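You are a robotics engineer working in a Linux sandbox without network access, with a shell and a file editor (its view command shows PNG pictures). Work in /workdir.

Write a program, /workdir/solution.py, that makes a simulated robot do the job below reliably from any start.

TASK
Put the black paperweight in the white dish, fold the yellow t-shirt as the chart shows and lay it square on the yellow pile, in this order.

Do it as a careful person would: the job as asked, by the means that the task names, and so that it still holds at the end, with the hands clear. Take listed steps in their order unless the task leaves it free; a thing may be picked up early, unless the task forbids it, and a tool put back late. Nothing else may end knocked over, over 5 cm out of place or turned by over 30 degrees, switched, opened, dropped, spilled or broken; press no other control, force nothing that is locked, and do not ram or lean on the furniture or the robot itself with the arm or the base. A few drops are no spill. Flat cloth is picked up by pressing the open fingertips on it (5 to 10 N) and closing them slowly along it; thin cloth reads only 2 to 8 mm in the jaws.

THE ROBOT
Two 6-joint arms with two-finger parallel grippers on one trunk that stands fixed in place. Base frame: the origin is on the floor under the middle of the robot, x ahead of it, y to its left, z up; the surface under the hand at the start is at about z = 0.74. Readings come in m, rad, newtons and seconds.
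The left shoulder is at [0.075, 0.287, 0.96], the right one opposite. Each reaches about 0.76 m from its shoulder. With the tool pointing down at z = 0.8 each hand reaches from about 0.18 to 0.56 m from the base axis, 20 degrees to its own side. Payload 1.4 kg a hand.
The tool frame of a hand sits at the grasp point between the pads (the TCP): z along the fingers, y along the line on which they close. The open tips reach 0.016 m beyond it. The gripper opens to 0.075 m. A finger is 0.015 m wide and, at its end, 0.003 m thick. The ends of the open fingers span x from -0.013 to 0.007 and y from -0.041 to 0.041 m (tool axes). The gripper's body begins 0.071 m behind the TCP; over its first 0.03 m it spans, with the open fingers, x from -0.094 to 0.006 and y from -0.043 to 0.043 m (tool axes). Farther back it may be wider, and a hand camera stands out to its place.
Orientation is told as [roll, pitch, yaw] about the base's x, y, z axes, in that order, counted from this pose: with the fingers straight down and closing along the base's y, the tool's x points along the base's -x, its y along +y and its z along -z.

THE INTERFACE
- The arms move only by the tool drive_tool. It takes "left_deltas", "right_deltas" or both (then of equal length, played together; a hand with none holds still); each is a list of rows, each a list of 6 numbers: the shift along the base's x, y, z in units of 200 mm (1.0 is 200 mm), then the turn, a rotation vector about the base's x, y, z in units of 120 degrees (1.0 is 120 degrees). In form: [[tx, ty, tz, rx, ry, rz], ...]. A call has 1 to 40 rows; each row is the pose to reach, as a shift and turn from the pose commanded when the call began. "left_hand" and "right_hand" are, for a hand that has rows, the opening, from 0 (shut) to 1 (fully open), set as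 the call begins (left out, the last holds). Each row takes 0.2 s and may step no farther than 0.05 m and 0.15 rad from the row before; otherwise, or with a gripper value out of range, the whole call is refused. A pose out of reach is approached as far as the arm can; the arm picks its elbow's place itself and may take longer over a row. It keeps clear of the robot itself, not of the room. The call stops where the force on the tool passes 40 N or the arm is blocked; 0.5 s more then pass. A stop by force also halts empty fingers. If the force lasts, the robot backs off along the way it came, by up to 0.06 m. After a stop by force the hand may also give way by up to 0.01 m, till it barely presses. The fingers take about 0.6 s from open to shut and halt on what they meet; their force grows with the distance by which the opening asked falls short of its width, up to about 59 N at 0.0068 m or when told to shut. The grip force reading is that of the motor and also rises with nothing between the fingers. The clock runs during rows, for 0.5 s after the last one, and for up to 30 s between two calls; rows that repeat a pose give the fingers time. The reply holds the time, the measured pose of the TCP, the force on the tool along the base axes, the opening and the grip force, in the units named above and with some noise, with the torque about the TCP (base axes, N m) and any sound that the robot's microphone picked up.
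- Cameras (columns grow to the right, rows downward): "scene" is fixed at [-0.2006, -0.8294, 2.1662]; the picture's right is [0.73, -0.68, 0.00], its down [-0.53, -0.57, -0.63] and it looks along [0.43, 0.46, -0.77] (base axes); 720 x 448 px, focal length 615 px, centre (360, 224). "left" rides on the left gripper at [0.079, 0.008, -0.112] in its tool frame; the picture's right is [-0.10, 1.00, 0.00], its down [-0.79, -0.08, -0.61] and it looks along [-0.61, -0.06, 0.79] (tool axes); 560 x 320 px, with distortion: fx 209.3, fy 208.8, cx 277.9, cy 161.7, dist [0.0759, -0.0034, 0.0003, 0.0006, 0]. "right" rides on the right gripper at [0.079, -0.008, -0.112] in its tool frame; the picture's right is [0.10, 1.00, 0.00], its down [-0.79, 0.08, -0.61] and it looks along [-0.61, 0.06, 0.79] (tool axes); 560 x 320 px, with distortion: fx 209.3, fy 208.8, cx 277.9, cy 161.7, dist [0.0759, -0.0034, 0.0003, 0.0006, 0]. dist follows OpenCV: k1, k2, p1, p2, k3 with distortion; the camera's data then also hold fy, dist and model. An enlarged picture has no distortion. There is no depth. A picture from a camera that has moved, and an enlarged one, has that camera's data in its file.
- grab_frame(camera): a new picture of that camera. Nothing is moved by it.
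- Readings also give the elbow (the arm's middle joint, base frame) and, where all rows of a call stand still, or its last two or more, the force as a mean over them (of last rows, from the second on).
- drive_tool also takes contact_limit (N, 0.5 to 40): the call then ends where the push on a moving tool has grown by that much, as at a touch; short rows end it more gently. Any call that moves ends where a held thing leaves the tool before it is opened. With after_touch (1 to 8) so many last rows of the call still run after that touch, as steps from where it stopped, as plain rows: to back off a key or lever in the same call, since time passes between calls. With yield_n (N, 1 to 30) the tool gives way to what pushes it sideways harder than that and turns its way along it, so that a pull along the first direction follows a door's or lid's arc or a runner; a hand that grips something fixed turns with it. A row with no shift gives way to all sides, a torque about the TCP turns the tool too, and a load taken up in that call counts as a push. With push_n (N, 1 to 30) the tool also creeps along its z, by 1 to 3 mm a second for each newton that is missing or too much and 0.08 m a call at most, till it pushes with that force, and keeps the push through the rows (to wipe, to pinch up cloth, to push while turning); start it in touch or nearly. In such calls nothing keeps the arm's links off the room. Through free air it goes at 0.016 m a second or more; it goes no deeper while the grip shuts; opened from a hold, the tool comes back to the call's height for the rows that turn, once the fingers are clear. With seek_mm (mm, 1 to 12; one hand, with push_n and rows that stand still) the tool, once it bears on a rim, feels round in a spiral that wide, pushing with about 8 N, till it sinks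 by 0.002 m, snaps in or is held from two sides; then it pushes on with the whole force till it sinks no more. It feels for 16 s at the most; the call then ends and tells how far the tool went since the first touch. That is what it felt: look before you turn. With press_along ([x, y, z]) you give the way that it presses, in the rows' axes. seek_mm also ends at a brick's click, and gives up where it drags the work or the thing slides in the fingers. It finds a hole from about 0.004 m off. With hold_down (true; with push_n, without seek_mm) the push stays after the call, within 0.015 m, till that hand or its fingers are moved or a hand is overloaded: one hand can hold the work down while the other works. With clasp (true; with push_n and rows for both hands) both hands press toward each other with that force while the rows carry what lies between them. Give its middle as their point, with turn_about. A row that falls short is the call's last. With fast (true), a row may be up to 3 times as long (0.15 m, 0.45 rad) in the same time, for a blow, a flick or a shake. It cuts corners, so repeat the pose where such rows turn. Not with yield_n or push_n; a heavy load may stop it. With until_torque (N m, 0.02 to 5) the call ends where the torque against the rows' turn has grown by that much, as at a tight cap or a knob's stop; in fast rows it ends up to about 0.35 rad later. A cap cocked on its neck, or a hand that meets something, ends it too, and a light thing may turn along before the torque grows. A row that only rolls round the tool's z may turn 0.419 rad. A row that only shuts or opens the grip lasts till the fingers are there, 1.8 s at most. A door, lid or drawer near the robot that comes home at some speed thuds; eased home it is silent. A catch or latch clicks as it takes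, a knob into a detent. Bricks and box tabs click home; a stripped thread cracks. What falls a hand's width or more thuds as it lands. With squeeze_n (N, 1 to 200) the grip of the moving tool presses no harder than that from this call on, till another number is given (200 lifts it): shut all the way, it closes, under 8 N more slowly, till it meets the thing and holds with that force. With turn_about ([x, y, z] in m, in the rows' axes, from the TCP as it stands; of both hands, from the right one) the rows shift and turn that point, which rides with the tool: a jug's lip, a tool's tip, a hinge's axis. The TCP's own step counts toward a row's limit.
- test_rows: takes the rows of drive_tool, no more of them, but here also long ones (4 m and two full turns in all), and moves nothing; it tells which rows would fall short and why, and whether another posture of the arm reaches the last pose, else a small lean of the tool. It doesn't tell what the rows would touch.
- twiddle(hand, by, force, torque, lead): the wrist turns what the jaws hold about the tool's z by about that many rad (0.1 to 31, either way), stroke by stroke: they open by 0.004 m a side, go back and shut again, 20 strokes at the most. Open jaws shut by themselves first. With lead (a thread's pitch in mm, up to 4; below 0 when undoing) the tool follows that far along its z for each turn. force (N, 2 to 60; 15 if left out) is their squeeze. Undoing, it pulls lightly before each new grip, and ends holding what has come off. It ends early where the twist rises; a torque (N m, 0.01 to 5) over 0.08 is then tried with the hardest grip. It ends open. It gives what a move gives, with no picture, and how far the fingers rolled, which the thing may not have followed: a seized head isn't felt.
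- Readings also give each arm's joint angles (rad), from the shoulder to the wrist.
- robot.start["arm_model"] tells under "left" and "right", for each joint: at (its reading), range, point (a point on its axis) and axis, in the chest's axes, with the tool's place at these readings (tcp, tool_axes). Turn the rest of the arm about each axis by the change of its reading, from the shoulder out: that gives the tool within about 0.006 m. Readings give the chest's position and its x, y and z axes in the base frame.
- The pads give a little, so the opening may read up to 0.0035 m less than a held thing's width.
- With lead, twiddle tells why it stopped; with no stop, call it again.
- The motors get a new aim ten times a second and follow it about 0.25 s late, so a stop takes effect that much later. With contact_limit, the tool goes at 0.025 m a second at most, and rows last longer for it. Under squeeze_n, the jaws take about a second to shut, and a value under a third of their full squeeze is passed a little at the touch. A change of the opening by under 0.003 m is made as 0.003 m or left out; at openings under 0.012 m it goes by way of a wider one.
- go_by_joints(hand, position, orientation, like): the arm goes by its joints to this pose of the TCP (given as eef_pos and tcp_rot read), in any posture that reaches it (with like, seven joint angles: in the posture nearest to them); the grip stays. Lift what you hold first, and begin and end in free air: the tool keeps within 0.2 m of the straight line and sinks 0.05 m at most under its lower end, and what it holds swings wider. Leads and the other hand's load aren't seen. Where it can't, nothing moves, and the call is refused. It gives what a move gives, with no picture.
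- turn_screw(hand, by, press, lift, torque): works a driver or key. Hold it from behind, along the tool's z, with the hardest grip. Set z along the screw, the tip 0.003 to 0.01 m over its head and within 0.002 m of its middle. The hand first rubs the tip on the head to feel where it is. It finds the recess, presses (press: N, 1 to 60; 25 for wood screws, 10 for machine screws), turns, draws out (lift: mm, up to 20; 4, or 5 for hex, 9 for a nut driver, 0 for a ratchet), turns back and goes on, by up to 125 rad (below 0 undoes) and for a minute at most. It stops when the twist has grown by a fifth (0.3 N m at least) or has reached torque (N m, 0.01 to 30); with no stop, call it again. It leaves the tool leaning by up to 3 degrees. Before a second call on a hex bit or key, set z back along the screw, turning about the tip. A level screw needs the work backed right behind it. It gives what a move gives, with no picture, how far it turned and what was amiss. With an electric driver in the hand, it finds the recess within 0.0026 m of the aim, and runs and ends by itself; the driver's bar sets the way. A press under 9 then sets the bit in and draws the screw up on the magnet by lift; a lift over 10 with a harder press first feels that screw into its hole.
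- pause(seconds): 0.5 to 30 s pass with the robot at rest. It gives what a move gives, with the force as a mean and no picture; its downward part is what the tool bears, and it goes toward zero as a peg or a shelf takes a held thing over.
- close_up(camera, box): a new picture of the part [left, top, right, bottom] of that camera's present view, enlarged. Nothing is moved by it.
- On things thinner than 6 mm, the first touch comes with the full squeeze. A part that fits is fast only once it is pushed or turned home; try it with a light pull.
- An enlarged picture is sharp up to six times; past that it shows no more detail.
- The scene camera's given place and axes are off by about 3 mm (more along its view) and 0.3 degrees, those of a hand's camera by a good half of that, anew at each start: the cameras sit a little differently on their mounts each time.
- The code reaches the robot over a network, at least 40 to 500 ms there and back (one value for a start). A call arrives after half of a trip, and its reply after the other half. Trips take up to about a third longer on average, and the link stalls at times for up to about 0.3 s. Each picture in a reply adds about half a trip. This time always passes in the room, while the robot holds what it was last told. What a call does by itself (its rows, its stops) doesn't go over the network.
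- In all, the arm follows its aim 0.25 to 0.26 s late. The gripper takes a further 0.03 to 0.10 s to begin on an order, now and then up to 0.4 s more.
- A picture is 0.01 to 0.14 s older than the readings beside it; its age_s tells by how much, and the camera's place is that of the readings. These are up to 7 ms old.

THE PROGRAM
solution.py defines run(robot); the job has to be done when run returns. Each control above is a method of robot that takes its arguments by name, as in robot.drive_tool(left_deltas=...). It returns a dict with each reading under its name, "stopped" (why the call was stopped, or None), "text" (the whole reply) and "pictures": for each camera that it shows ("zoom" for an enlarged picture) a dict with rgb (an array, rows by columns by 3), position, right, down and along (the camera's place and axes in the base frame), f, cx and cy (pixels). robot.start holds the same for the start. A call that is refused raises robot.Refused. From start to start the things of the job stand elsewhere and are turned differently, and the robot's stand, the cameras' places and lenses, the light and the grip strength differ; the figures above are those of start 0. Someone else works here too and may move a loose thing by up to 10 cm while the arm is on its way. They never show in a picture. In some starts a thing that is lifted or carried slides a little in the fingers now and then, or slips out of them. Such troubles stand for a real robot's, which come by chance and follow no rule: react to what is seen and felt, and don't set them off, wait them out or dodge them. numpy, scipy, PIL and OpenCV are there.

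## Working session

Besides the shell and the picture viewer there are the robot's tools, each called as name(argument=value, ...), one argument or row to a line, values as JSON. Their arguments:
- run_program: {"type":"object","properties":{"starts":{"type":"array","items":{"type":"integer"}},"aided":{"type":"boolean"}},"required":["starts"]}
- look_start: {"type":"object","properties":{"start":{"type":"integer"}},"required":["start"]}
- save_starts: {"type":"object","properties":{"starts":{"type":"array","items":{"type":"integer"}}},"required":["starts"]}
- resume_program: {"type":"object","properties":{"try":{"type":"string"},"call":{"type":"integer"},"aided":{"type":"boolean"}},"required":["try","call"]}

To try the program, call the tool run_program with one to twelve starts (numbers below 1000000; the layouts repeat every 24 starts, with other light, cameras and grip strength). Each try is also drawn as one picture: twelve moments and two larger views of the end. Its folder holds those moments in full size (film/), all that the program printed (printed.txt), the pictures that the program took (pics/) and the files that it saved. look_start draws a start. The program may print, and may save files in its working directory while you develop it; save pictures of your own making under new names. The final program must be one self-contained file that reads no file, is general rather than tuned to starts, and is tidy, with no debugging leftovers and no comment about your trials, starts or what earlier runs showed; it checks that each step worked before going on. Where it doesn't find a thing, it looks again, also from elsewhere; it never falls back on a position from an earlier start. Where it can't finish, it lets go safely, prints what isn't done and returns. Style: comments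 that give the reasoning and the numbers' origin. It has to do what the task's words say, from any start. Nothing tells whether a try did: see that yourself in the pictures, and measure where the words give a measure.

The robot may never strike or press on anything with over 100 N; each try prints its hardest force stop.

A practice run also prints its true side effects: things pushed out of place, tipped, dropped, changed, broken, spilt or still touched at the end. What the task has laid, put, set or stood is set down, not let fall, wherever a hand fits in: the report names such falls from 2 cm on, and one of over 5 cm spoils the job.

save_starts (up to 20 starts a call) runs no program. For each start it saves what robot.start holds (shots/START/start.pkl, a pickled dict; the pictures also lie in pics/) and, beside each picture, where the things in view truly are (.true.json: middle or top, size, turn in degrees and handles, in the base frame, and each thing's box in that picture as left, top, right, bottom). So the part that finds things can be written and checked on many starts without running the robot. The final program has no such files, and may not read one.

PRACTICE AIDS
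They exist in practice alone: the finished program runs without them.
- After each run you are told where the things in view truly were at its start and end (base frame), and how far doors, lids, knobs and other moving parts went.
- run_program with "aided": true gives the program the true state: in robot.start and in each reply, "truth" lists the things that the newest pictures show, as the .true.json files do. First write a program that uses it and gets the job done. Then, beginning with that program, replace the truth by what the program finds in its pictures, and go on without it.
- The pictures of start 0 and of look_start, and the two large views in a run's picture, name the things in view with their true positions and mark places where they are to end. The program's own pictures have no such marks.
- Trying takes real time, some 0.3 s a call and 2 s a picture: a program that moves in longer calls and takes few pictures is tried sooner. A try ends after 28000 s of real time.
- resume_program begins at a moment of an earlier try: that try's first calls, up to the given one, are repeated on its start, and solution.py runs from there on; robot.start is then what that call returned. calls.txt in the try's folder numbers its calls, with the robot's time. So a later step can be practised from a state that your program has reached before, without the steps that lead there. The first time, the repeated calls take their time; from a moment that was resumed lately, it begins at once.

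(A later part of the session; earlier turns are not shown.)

```bash
cd /workdir; ls; ls dev; wc -l dev/*.py; cat dev/core.py
```

```text
dev
pics
runs
shots
solution.py
start0
an12.py
an9.py
build.py
camfit.py
camfit2.py
camfit3.py
camfit4.py
cols.py
core.py
dbg.py
e1.py
e10.py
e11.py
e12.py
e13.py
e14.py
e15.py
e16.py
e17.py
e18.py
e19.py
e2.py
e3.py
e4.py
e5.py
e6.py
e7.py
e8.py
e9.py
find.py
fitcal.py
fitcal2.py
fitcal3.py
gfit.py
gfit2.py
grid.py
kin.py
late.py
lib0.py
lib1.py
off.py
rect.py
sh.py
sheet.py
side2.py
side3.py
side4.py
side5.py
spheres.pkl
steps.py
t1.py
tmpl.py
zs.py
    23 dev/an12.py
    17 dev/an9.py
     8 dev/build.py
    58 dev/camfit.py
    43 dev/camfit2.py
    45 dev/camfit3.py
    46 dev/camfit4.py
    11 dev/cols.py
   477 dev/core.py
    53 dev/dbg.py
    24 dev/e1.py
    12 dev/e10.py
     6 dev/e11.py
    20 dev/e12.py
     4 dev/e13.py
    11 dev/e14.py
    10 dev/e15.py
    12 dev/e16.py
     9 dev/e17.py
     8 dev/e18.py
     8 dev/e19.py
    32 dev/e2.py
    15 dev/e3.py
    32 dev/e4.py
    27 dev/e5.py
    19 dev/e6.py
    61 dev/e7.py
    28 dev/e8.py
    30 dev/e9.py
     8 dev/find.py
    23 dev/fitcal.py
    36 dev/fitcal2.py
    19 dev/fitcal3.py
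    27 dev/gfit.py
    36 dev/gfit2.py
    19 dev/grid.py
    31 dev/kin.py
    87 dev/late.py
    70 dev/lib0.py
   122 dev/lib1.py
    38 dev/off.py
    27 dev/rect.py
    12 dev/sh.py
    18 dev/sheet.py
    30 dev/side2.py
    65 dev/side3.py
    59 dev/side4.py
    55 dev/side5.py
    86 dev/steps.py
    18 dev/t1.py
    28 dev/tmpl.py
     8 dev/zs.py
  2071 total
from collections import namedtuple

import cv2
import numpy as np
from scipy.optimize import least_squares
from scipy.spatial import cKDTree
from scipy.spatial.transform import Rotation

LEFT, RIGHT = "left", "right"
SIDE = {LEFT: 1, RIGHT: -1}
TABLE = 0.74
FULL_OPENING = 0.075
UP = np.array([0.0, 0.0, 1.0])
# Tool axes with the fingers straight down and closing along the base's y.
FINGERS_DOWN = np.diag([-1.0, 1.0, -1.0])
# The middle of the fingers' ends, in the tool frame (from the robot's description).
TIP = np.array([-0.003, 0.0, 0.016])

# The joints act as springs (N m/rad) behind dry friction, which leaves each so many
# rad short of its aim. Both follow from comparing the commands with the readings.
STIFFNESS = np.array([80.0, 80.0, 80.0, 13.0, 10.0, 10.0])
FRICTION = np.array([0.003, 0.020, 0.012, 0.010, 0.011, 0.011])

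# A goal for a hand: where the fingertips truly are, the tool's axes, and how hard (N)
# the tips press down.
Pose = namedtuple("Pose", "tip axes press", defaults=[0.0])


class Trouble(Exception):
    """A step did not work and cannot be put right."""


def vec(*values):
    return np.array(values, float)


def unit(v):
    return v / np.linalg.norm(v)


def rotation(rotvec):
    return cv2.Rodrigues(np.asarray(rotvec, float))[0]


def turn_between(a, b):
    """The rotation vector that takes the axes a to the axes b."""
    return Rotation.from_matrix(b @ a.T).as_rotvec()


def heading(degrees):
    return vec(np.cos(np.radians(degrees)), np.sin(np.radians(degrees)), 0)


def bearing(v):
    return np.degrees(np.arctan2(v[1], v[0]))


def tool_axes(yaw, tilt=0.0, roll=0.0):
    """Fingers down, their tips swung toward the heading yaw by tilt and to its left by
    roll (degrees). With no roll the jaws close on a level line across that heading."""
    turn = Rotation.from_euler("ZXY", [yaw, roll, -tilt], degrees=True)
    return turn.as_matrix() @ FINGERS_DOWN


def lean(toward, tilt):
    """The turn that swings the fingertips toward this heading by tilt (degrees)."""
    return rotation(heading(toward - 90) * np.radians(tilt))


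def touching(point, axes):
    """The pose in which the lowest corner of the fingers' ends is at the point."""
    return Pose(point + axes[:, 0] * 0.008 * np.clip(axes[2, 0] / 0.15, -1, 1), axes)


class Frame:
    """A place on the table: u runs along the heading yaw, v to its left."""

    def __init__(self, x, y, yaw):
        self.origin, self.yaw = vec(x, y, TABLE), yaw
        self.u, self.v = heading(yaw), heading(yaw + 90)

    def __call__(self, u, v, height=0.0):
        return self.origin + u * self.u + v * self.v + height * UP

    def local(self, points):
        return (np.asarray(points) - self.origin) @ np.c_[self.u, self.v]


class Arm:
    """The kinematics of one arm, as read and as it truly is."""

    # The true arm differs from the read one by an offset of each joint (6 values), by
    # a shift of the fingertips in mid reach (3) and one of the camera on its mount (3).
    # These are their usual sizes, from the robot's description.
    USUAL_ERROR = np.r_[np.radians([0.8, 0.8, 0.8, 2.5, 2.5, 2.0]), 0.005, 0.005, 0.0015, [0.002] * 3]

    def __init__(self, name, model, chest):
        self.name = name
        self.joints = [i for i, (low, high) in enumerate(model["range"]) if high > low]
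        self.zero, self.limits, self.points, self.axes = (
            np.array(model[key])[self.joints] for key in ("at", "range", "point", "axis"))
        self.points = self.points + chest
        self.axes /= np.linalg.norm(self.axes, axis=1, keepdims=True)
        self.tcp = np.array(model["tcp"]) + chest
        self.tool = Rotation.from_matrix(np.array(model["tool_axes"]).T).as_matrix()
        self.base = self.points[0] * [1, 1, 0]
        self.error = np.zeros(12)
        self.mid_jacobian = np.zeros((3, 6))
        ahead = -20 * SIDE[name]
        self.mid, _ = self.solve(Pose(self.base + 0.45 * heading(ahead) + TABLE * UP, tool_axes(ahead)), self.zero)
        self.mid_jacobian = self.read_pose(self.mid)[2][:3]

    def read_pose(self, q):
        """The TCP, the tool's axes and the fingertips' Jacobian that the readings q imply."""
        turn, shift, points, axes = np.eye(3), np.zeros(3), [], []
        for point, axis, angle in zip(self.points, self.axes, q - self.zero):
            points.append(turn @ point + shift)
            axes.append(turn @ axis)
            turn = turn @ rotation(axis * angle)
            shift = points[-1] - turn @ point
        tcp, tool, axes = turn @ self.tcp + shift, turn @ self.tool, np.array(axes)
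        return tcp, tool, np.r_[np.cross(axes, tcp + tool @ TIP - np.array(points)).T, axes.T]

    def true_pose(self, q, error=None):
        """The true fingertips, tool axes and Jacobian at the readings q."""
        error = self.error if error is None else error
        tcp, tool, jacobian = self.read_pose(q + error[:6])
        return tcp + tool @ TIP + error[6:9] - self.mid_jacobian @ error[:6], tool, jacobian

    def solve(self, pose, q, margin=0.0):
        """The readings that bring the hand truly to the pose, and by how much they miss it."""
        low, high = self.limits[:, 0] + margin, self.limits[:, 1] - margin
        # The elbow is nearly straight at 0.5 rad, and the arm then follows badly.
        low[2] = 0.45 + margin
        weight = np.repeat([1.0, 0.3], 3)
        for _ in range(40):
            tip, tool, jacobian = self.true_pose(q)
            miss = weight * np.r_[pose.tip - tip, turn_between(tool, pose.axes)]
            if np.abs(miss).max() < 1e-4:
                break
            jacobian = weight[:, None] * jacobian
            step = jacobian.T @ np.linalg.solve(jacobian @ jacobian.T + 1e-4 * np.eye(6), miss)
            q = np.clip(q + step * min(1.0, 0.4 / np.abs(step).max()), low, high)
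        return q, np.linalg.norm(miss)

    def reaches(self, pose):
        return self.solve(pose, self.mid, margin=0.05)[1] < 1e-3

    def bearing(self, point):
        return bearing(point - self.base)


class Hands:
    """Moves both arms through true fingertip poses."""

    def __init__(self, robot):
        self.robot, self.state = robot, dict(robot.start)
        chest = np.array(self.state["chest position"])
        self.arm = {h: Arm(h, self.state["arm_model"][h], chest) for h in SIDE}
        self.command, self.aim, self.lead, self.goal = {}, {}, {}, {}
        for hand in SIDE:
            self.start_from_reading(hand)

    def call(self, control, **arguments):
        reply = getattr(self.robot, control)(**arguments)
        self.state.update(reply)
        return reply

    def angles(self, hand):
        return np.array(self.state[hand + "_joint angles"])[self.arm[hand].joints]

    def reading(self, hand):
        turn = Rotation.from_euler("xyz", self.state[hand + "_tcp_rot"]).as_matrix()
        return np.array(self.state[hand + "_eef_pos"]), turn @ FINGERS_DOWN

    def where(self, hand):
        return Pose(*self.arm[hand].true_pose(self.angles(hand))[:2])

    def opening(self, hand):
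        return self.state[hand + "_opening"]

    def start_from_reading(self, hand):
        """At the start and after a stop the robot's command is its measured pose."""
        self.command[hand] = self.reading(hand)
        self.aim[hand], self.lead[hand] = self.angles(hand), np.zeros(6)
        self.goal[hand] = self.where(hand)

    def command_for(self, hand, pose):
        """The pose to command so that the soft joints end at the wanted one: each is
        led by its friction, and wound up by the torque that the press takes."""
        arm = self.arm[hand]
        q, _ = arm.solve(pose, self.aim[hand])
        q = q - arm.true_pose(q)[2][2] * pose.press / STIFFNESS
        # The friction changes sides within the first 0.004 rad of a move.
        self.lead[hand] = np.clip(self.lead[hand] + (q - self.aim[hand]) / 0.002, -1, 1)
        self.aim[hand] = q
        return arm.read_pose(q + FRICTION * self.lead[hand])[:2]

    def move(self, paths, speed=0.2, opening=None, rest=0, **options):
        """Takes the hands together through their lists of poses, at no more than speed
        (m/s), and stays for rest rows. The opening (m) is set first. Returns why the
        robot stopped short, or None."""
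        paths = {h: [path] if isinstance(path, Pose) else path for h, path in paths.items()}
        rows = {h: [] for h in paths}
        for ends in zip(*paths.values()):
            starts = [self.goal[h] for h in paths]
            # A row lasts 0.2 s. A turn of 1 rad counts as a way of 0.25 m.
            way = max(max(np.linalg.norm(b.tip - a.tip), 0.25 * np.linalg.norm(turn_between(a.axes, b.axes)),
                          0.004 * abs(b.press - a.press)) for a, b in zip(starts, ends))
            steps = max(1, int(np.ceil(way / (0.2 * speed))))
            for step in range(1, steps + 1):
                aims = [self.command_for(h, between(a, b, step / steps)) for h, a, b in zip(paths, starts, ends)]
                lasts = [rows[h][-1] if rows[h] else self.command[h] for h in paths]
                # The robot takes steps of up to 0.05 m and 0.15 rad.
                parts = max(max(np.linalg.norm(b[0] - a[0]) / 0.049, np.linalg.norm(turn_between(a[1], b[1])) / 0.147)
                            for a, b in zip(lasts, aims))
                parts = max(1, int(np.ceil(parts)))
                for hand, a, b in zip(paths, lasts, aims):
                    rows[hand] += [between(Pose(*a), Pose(*b), (i + 1) / parts)[:2] for i in range(parts)]
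            self.goal.update(zip(paths, ends))
        for hand in paths:
            rows[hand] += rows[hand][-1:] * rest
            if opening is not None:
                options[hand + "_hand"] = (opening[hand] if isinstance(opening, dict) else opening) / FULL_OPENING
        while any(rows.values()):
            for hand in paths:
                tcp, tool = self.command[hand]
                part, rows[hand] = rows[hand][:40], rows[hand][40:]
                options[hand + "_deltas"] = [
                    np.r_[(p - tcp) / 0.2, turn_between(tool, axes) / np.radians(120)].tolist() for p, axes in part]
                self.command[hand] = part[-1]
            reply = self.call("drive_tool", **options)
            if reply["stopped"]:
                for hand in paths:
                    self.start_from_reading(hand)
                return reply["stopped"]
            for hand in paths:
                if hand + " hand out of reach" in reply["text"]:
                    # The robot now counts from the pose that it got to instead.
                    self.command[hand] = self.arm[hand].read_pose(self.angles(hand) + FRICTION * self.lead[hand])[:2]
        return None

    def shift(self, hands, by, **options):
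        return self.move({h: Pose(self.goal[h].tip + by, self.goal[h].axes) for h in hands}, **options)

    def set_opening(self, hands, opening, **options):
        return self.move({h: self.goal[h] for h in hands}, opening=opening, **options)

    def reachable(self, hand, tip, yaw, least=0.0, most=50.0, roll=0.0):
        """The pose at tip with the least outward tilt that the arm reaches."""
        for tilt in np.arange(least, most + 1, 2.5):
            pose = Pose(tip, tool_axes(yaw, tilt, roll))
            if self.arm[hand].reaches(pose):
                return pose
        raise Trouble(f"the {hand} hand does not reach {tip.round(2)}")

    def stretched(self, hand, tip, axes, most=50.0):
        """The pose at tip with these axes, leant away from the shoulder as far as it takes."""
        arm = self.arm[hand]
        for tilt in np.arange(0, most + 1, 2.5):
            pose = Pose(tip, lean(arm.bearing(tip), tilt) @ axes)
            if arm.reaches(pose):
                return pose
        raise Trouble(f"the {hand} hand does not reach {tip.round(2)}")

    def look(self, hand):
        picture = self.call("grab_frame", camera=hand)["pictures"][hand]
        return View(picture, self.arm[hand], self.angles(hand), *self.reading(hand))


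def between(a, b, share):
    return Pose(a.tip + share * (b.tip - a.tip), rotation(share * turn_between(a.axes, b.axes)) @ a.axes,
                a.press + share * (b.press - a.press))


# ---------------------------------------------------------------------------- seeing

# Lack of blue, as a share of the brightness: about 0.28 on the cloth and under 0.08 on
# the table, whatever the light. The cloth's edge is half way.
YELLOW = 0.165


def sample(image, pixels):
    """The image's values at these (column, row) places; pixel centres lie at halves."""
    at = np.asarray(pixels, np.float32) - 0.5
    flat = at.ndim == 2
    values = cv2.remap(image, at[None] if flat else at, None, cv2.INTER_LINEAR, borderMode=cv2.BORDER_CONSTANT)
    return values[0] if flat else values


class View:
    """A picture of a hand camera, placed by the present calibration of its arm."""

    def __init__(self, picture, arm, angles, tcp, tool):
        self.arm, self.angles = arm, angles
        self.mount = tool.T @ (picture["position"] - tcp) - TIP
        self.mount_axes = tool.T @ np.c_[picture["right"], picture["down"], picture["along"]]
        self.lens = np.array([[picture["f"], 0, picture["cx"]],
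                              [0, picture.get("fy", picture["f"]), picture["cy"]], [0, 0, 1]])
        self.distortion = np.array(picture.get("dist", np.zeros(5)), float)
        self.rgb = cv2.GaussianBlur(picture["rgb"].astype(np.float32), (0, 0), 0.7)
        red, green, blue = cv2.split(self.rgb)
        self.yellow = (np.minimum(red, 1.15 * green) - blue) / (red + green + blue + 30)
        self.yellow[green < 0.72 * red] = 0  # brown wood is no cloth
        self.edge_rays, self.beside_rays = self.cloth_edges()

    def camera(self, error=None):
        error = self.arm.error if error is None else error
        tip, tool, _ = self.arm.true_pose(self.angles, error)
        return tip + tool @ (self.mount + error[9:]), tool @ self.mount_axes

    def rays(self, pixels):
        if not len(pixels):
            return np.zeros((0, 3))
        flat = cv2.undistortPoints(np.asarray(pixels, float).reshape(-1, 1, 2), self.lens, self.distortion)[:, 0]
        return np.c_[flat, np.ones(len(flat))]

    def on_plane(self, rays, z, error=None):
        """Where the rays meet the height z; rays near the horizon end far away."""
        place, axes = self.camera(error)
        rays = rays @ axes.T
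        return place + rays * ((place[2] - z) / np.maximum(-rays[:, 2], 0.05))[:, None]

    def pixels(self, points):
        place, axes = self.camera()
        seen = (points - place) @ axes
        flat = seen[..., :2] / np.maximum(seen[..., 2:], 1e-3)
        square = (flat ** 2).sum(-1, keepdims=True)
        # The tangential terms move a point by under half a pixel; past the picture's
        # corners the radial ones would fold back.
        k1, k2 = self.distortion[:2]
        flat = flat * np.where(square < 4, 1 + k1 * square + k2 * square ** 2, 2)
        return flat * np.diag(self.lens)[:2] + self.lens[:2, 2]

    def cloth_edges(self):
        """Rays to where yellow cloth borders on the table, and to one pixel farther out."""
        contours, _ = cv2.findContours((self.yellow > YELLOW).astype(np.uint8), cv2.RETR_LIST, cv2.CHAIN_APPROX_NONE)
        points = [contour[::2, 0] + 0.5 for contour in contours if len(contour) > 60]
        if not points:
            return np.zeros((2, 0, 3))
        points = np.vstack(points)
        smooth = cv2.GaussianBlur(self.yellow, (0, 0), 1.2)
        outward = -np.c_[sample(cv2.Sobel(smooth, -1, 1, 0), points), sample(cv2.Sobel(smooth, -1, 0, 1), points)]
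        outward /= np.linalg.norm(outward, axis=1, keepdims=True) + 1e-9
        here, next_out = sample(self.yellow, points), sample(self.yellow, points + outward)
        points = points + outward * np.clip((here - YELLOW) / np.maximum(here - next_out, 1e-3), 0, 1.5)[:, None]
        # The table is about 0.8 as bright as the cloth, the fingers in front of it 0.3.
        inside, outside = (sample(self.rgb, points + side * outward)[:, 1] for side in (-3, 3))
        good = (outside > 0.55 * inside) & (sample(self.yellow, points + 4 * outward) < 0.75 * YELLOW)
        good &= (points > 4).all(1) & (points < np.array(self.yellow.shape[::-1]) - 4).all(1)
        return self.rays(points[good]), self.rays(points[good] + outward[good])

    def outline(self, low, high):
        """The cloth's edges in the base frame, for cloth that bulges between the heights
        low and high: the camera sees the foot of a side that faces it, else the top.
        Gives the points, their outward normals and the size of a pixel across each."""
        place = self.camera()[0]
        points = self.on_plane(self.edge_rays, high)
        along = np.cross(self.edge_rays, np.c_[(self.beside_rays - self.edge_rays)[:, 1::-1] * [1, -1], 0 * points[:, 0]])
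        normals = along @ self.camera()[1].T * [1, 1, 0]
        across = self.on_plane(self.beside_rays, high) - points
        pixel = (across * normals).sum(1) / (np.linalg.norm(normals, axis=1) + 1e-12)
        normals = normals * (np.sign(pixel) / (np.linalg.norm(normals, axis=1) + 1e-12))[:, None]
        heights = np.where(((place - points) * normals).sum(1) > 0, low, high)
        return self.on_plane(self.edge_rays, heights), normals, np.abs(pixel) + 1e-9


class Shape:
    """A closed outline, as close points with their outward normals."""

    def __init__(self, corners):
        self.corners = np.array(corners, float)
        points, normals = [], []
        for a, b in zip(self.corners, np.roll(self.corners, -1, axis=0)):
            count = max(1, int(np.linalg.norm(b - a) / 0.002))
            points += [a + (b - a) * (i + 0.5) / count for i in range(count)]
            normals += [unit(vec(a[1] - b[1], b[0] - a[0]))] * count
        self.points, self.normals = np.array(points), np.array(normals)
        # Edges that face another way count as farther off: 0.03 m for a radian.
        self.tree = cKDTree(np.c_[self.points, 0.03 * self.normals])

    def match(self, frame, points, normals, gate):
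        """Which edge points lie within gate of this outline, and the nearest place on it."""
        local, facing = frame.local(points), frame.local(frame.origin + normals)
        nearest = self.tree.query(np.c_[local, 0.03 * facing])[1]
        good = np.linalg.norm(local - self.points[nearest], axis=1) < gate
        return good & ((facing * self.normals[nearest]).sum(1) > 0.8), nearest


# Half of the flat shirt's outline (u from the hem, v from the middle), as the cameras
# measure it: hem corner, armpit, cuff, shoulder, collar.
HALF_SHIRT = [(0, 0.1668), (0.262, 0.1672), (0.249, 0.205), (0.341, 0.262), (0.392, 0.180), (0.420, 0.108),
              (0.432, 0.078), (0.446, 0.055), (0.439, 0.036), (0.434, 0.015)]
FLAT_SHIRT = Shape(HALF_SHIRT + [(u, -v) for u, v in HALF_SHIRT[::-1]])
SHIRT_HEIGHTS = TABLE + 0.001, TABLE + 0.004


def calibrate(views, shirt, gates, anchor=None):
    """Fits the flat shirt's place and the errors of the arms to the views together.
    Returns the shirt's frame and the number of edge points that agree with it."""
    arms = list({view.arm.name: view.arm for view in views}.values())
    usual = np.tile(Arm.USUAL_ERROR, len(arms))
    for gate in gates:
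        matches = []
        for view in views:
            points, normals, pixel = view.outline(*SHIRT_HEIGHTS)
            good, nearest = FLAT_SHIRT.match(shirt, points, normals, gate + 2 * pixel)
            # Neighbouring points err alike, so each counts as much less sure than a pixel.
            doubt = 4 * np.hypot(pixel[good], 0.001)
            matches.append((view, view.edge_rays[good], points[good, 2], nearest[good], doubt))

        def misfit(x):
            frame, errors = Frame(*x[:3]), dict(zip(arms, x[3:].reshape(-1, 12)))
            parts = []
            for view, rays, heights, nearest, doubt in matches:
                off = frame.local(view.on_plane(rays, heights, errors[view.arm])) - FLAT_SHIRT.points[nearest]
                off = (off * FLAT_SHIRT.normals[nearest]).sum(1)
                parts.append(off / doubt / (1 + (3 * off / gate) ** 2) ** 0.25)
            if anchor is not None: parts.append((x[:3] - anchor) / [0.0005, 0.0005, 0.1])
            return np.concatenate(parts + [x[3:] / usual])

        x = np.concatenate([shirt.origin[:2], [shirt.yaw]] + [arm.error for arm in arms])
        x = least_squares(misfit, x, x_scale=np.r_[0.01, 0.01, 1.0, usual], max_nfev=3).x
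        shirt = Frame(*x[:3])
        for arm, error in zip(arms, x[3:].reshape(-1, 12)):
            arm.error = error
    return shirt, [len(match[1]) for match in matches]


def rough_shirt(view):
    """Where the flat shirt's outline best covers the edges in this view."""
    points, normals, _ = view.outline(*SHIRT_HEIGHTS)
    near = np.linalg.norm(points - view.camera()[0], axis=1) < 0.6
    points, normals = points[near], normals[near]
    best, cell = (0, None), 0.01
    # Each edge point votes for the places of the hem's middle that would explain it.
    for yaw in range(-20, 21, 4):
        frame = Frame(0, 0, yaw)
        axes = np.array([frame.u[:2], frame.v[:2]])
        seen, known = np.nonzero(normals[:, :2] @ (FLAT_SHIRT.normals[::5] @ axes).T > 0.96)
        places = points[seen, :2] - FLAT_SHIRT.points[::5][known] @ axes
        votes, xs, ys = np.histogram2d(*places.T, bins=(np.arange(0, 0.6, cell), np.arange(-0.4, 0.6, cell)))
        votes = cv2.GaussianBlur(votes, (0, 0), 1.5)
        i, j = np.unravel_index(votes.argmax(), votes.shape)
        if votes[i, j] > best[0]:
            best = votes[i, j], Frame(xs[i] + cell / 2, ys[j] + cell / 2, yaw)
    return best[1]


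def refit(shape, frame, views, near, gates=(0.03, 0.015, 0.006, 0.004), heights=SHIRT_HEIGHTS):
    """Moves the frame until the part of the shape for which near(u, v) holds lies on the
    edges seen. Returns the new frame and the share of that part that was found."""
    points, normals, pixel = map(np.concatenate, zip(*(view.outline(*heights) for view in views)))
    wanted = near(*shape.points.T)
    pivot = shape.points[wanted].mean(0)
    start = frame

    def placed(x):
        turned = Frame(0, 0, start.yaw + x[2])
        return Frame(*(start(*pivot) - turned(*pivot))[:2] + x[:2], turned.yaw)

    x = np.zeros(3)
    for gate in gates:
        good, nearest = shape.match(placed(x), points, normals, gate + pixel)
        good &= wanted[nearest]

        def misfit(x):
            off = ((placed(x).local(points[good]) - shape.points[nearest[good]]) * shape.normals[nearest[good]]).sum(1)
            # A part is seldom more than 0.02 m and 10 degrees from where it was.
            return np.r_[off / (4 * np.hypot(pixel[good], 0.001)) / (1 + (3 * off / gate) ** 2) ** 0.25,
                         x / [0.02, 0.02, 10]]

        x = least_squares(misfit, x, x_scale=[0.01, 0.01, 5], max_nfev=5).x
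    if not good.any():
        return frame, 0.0
    found = cKDTree(placed(x).local(points[good])).query(shape.points[wanted])[0] < 0.006
    return placed(x), found.mean()
```

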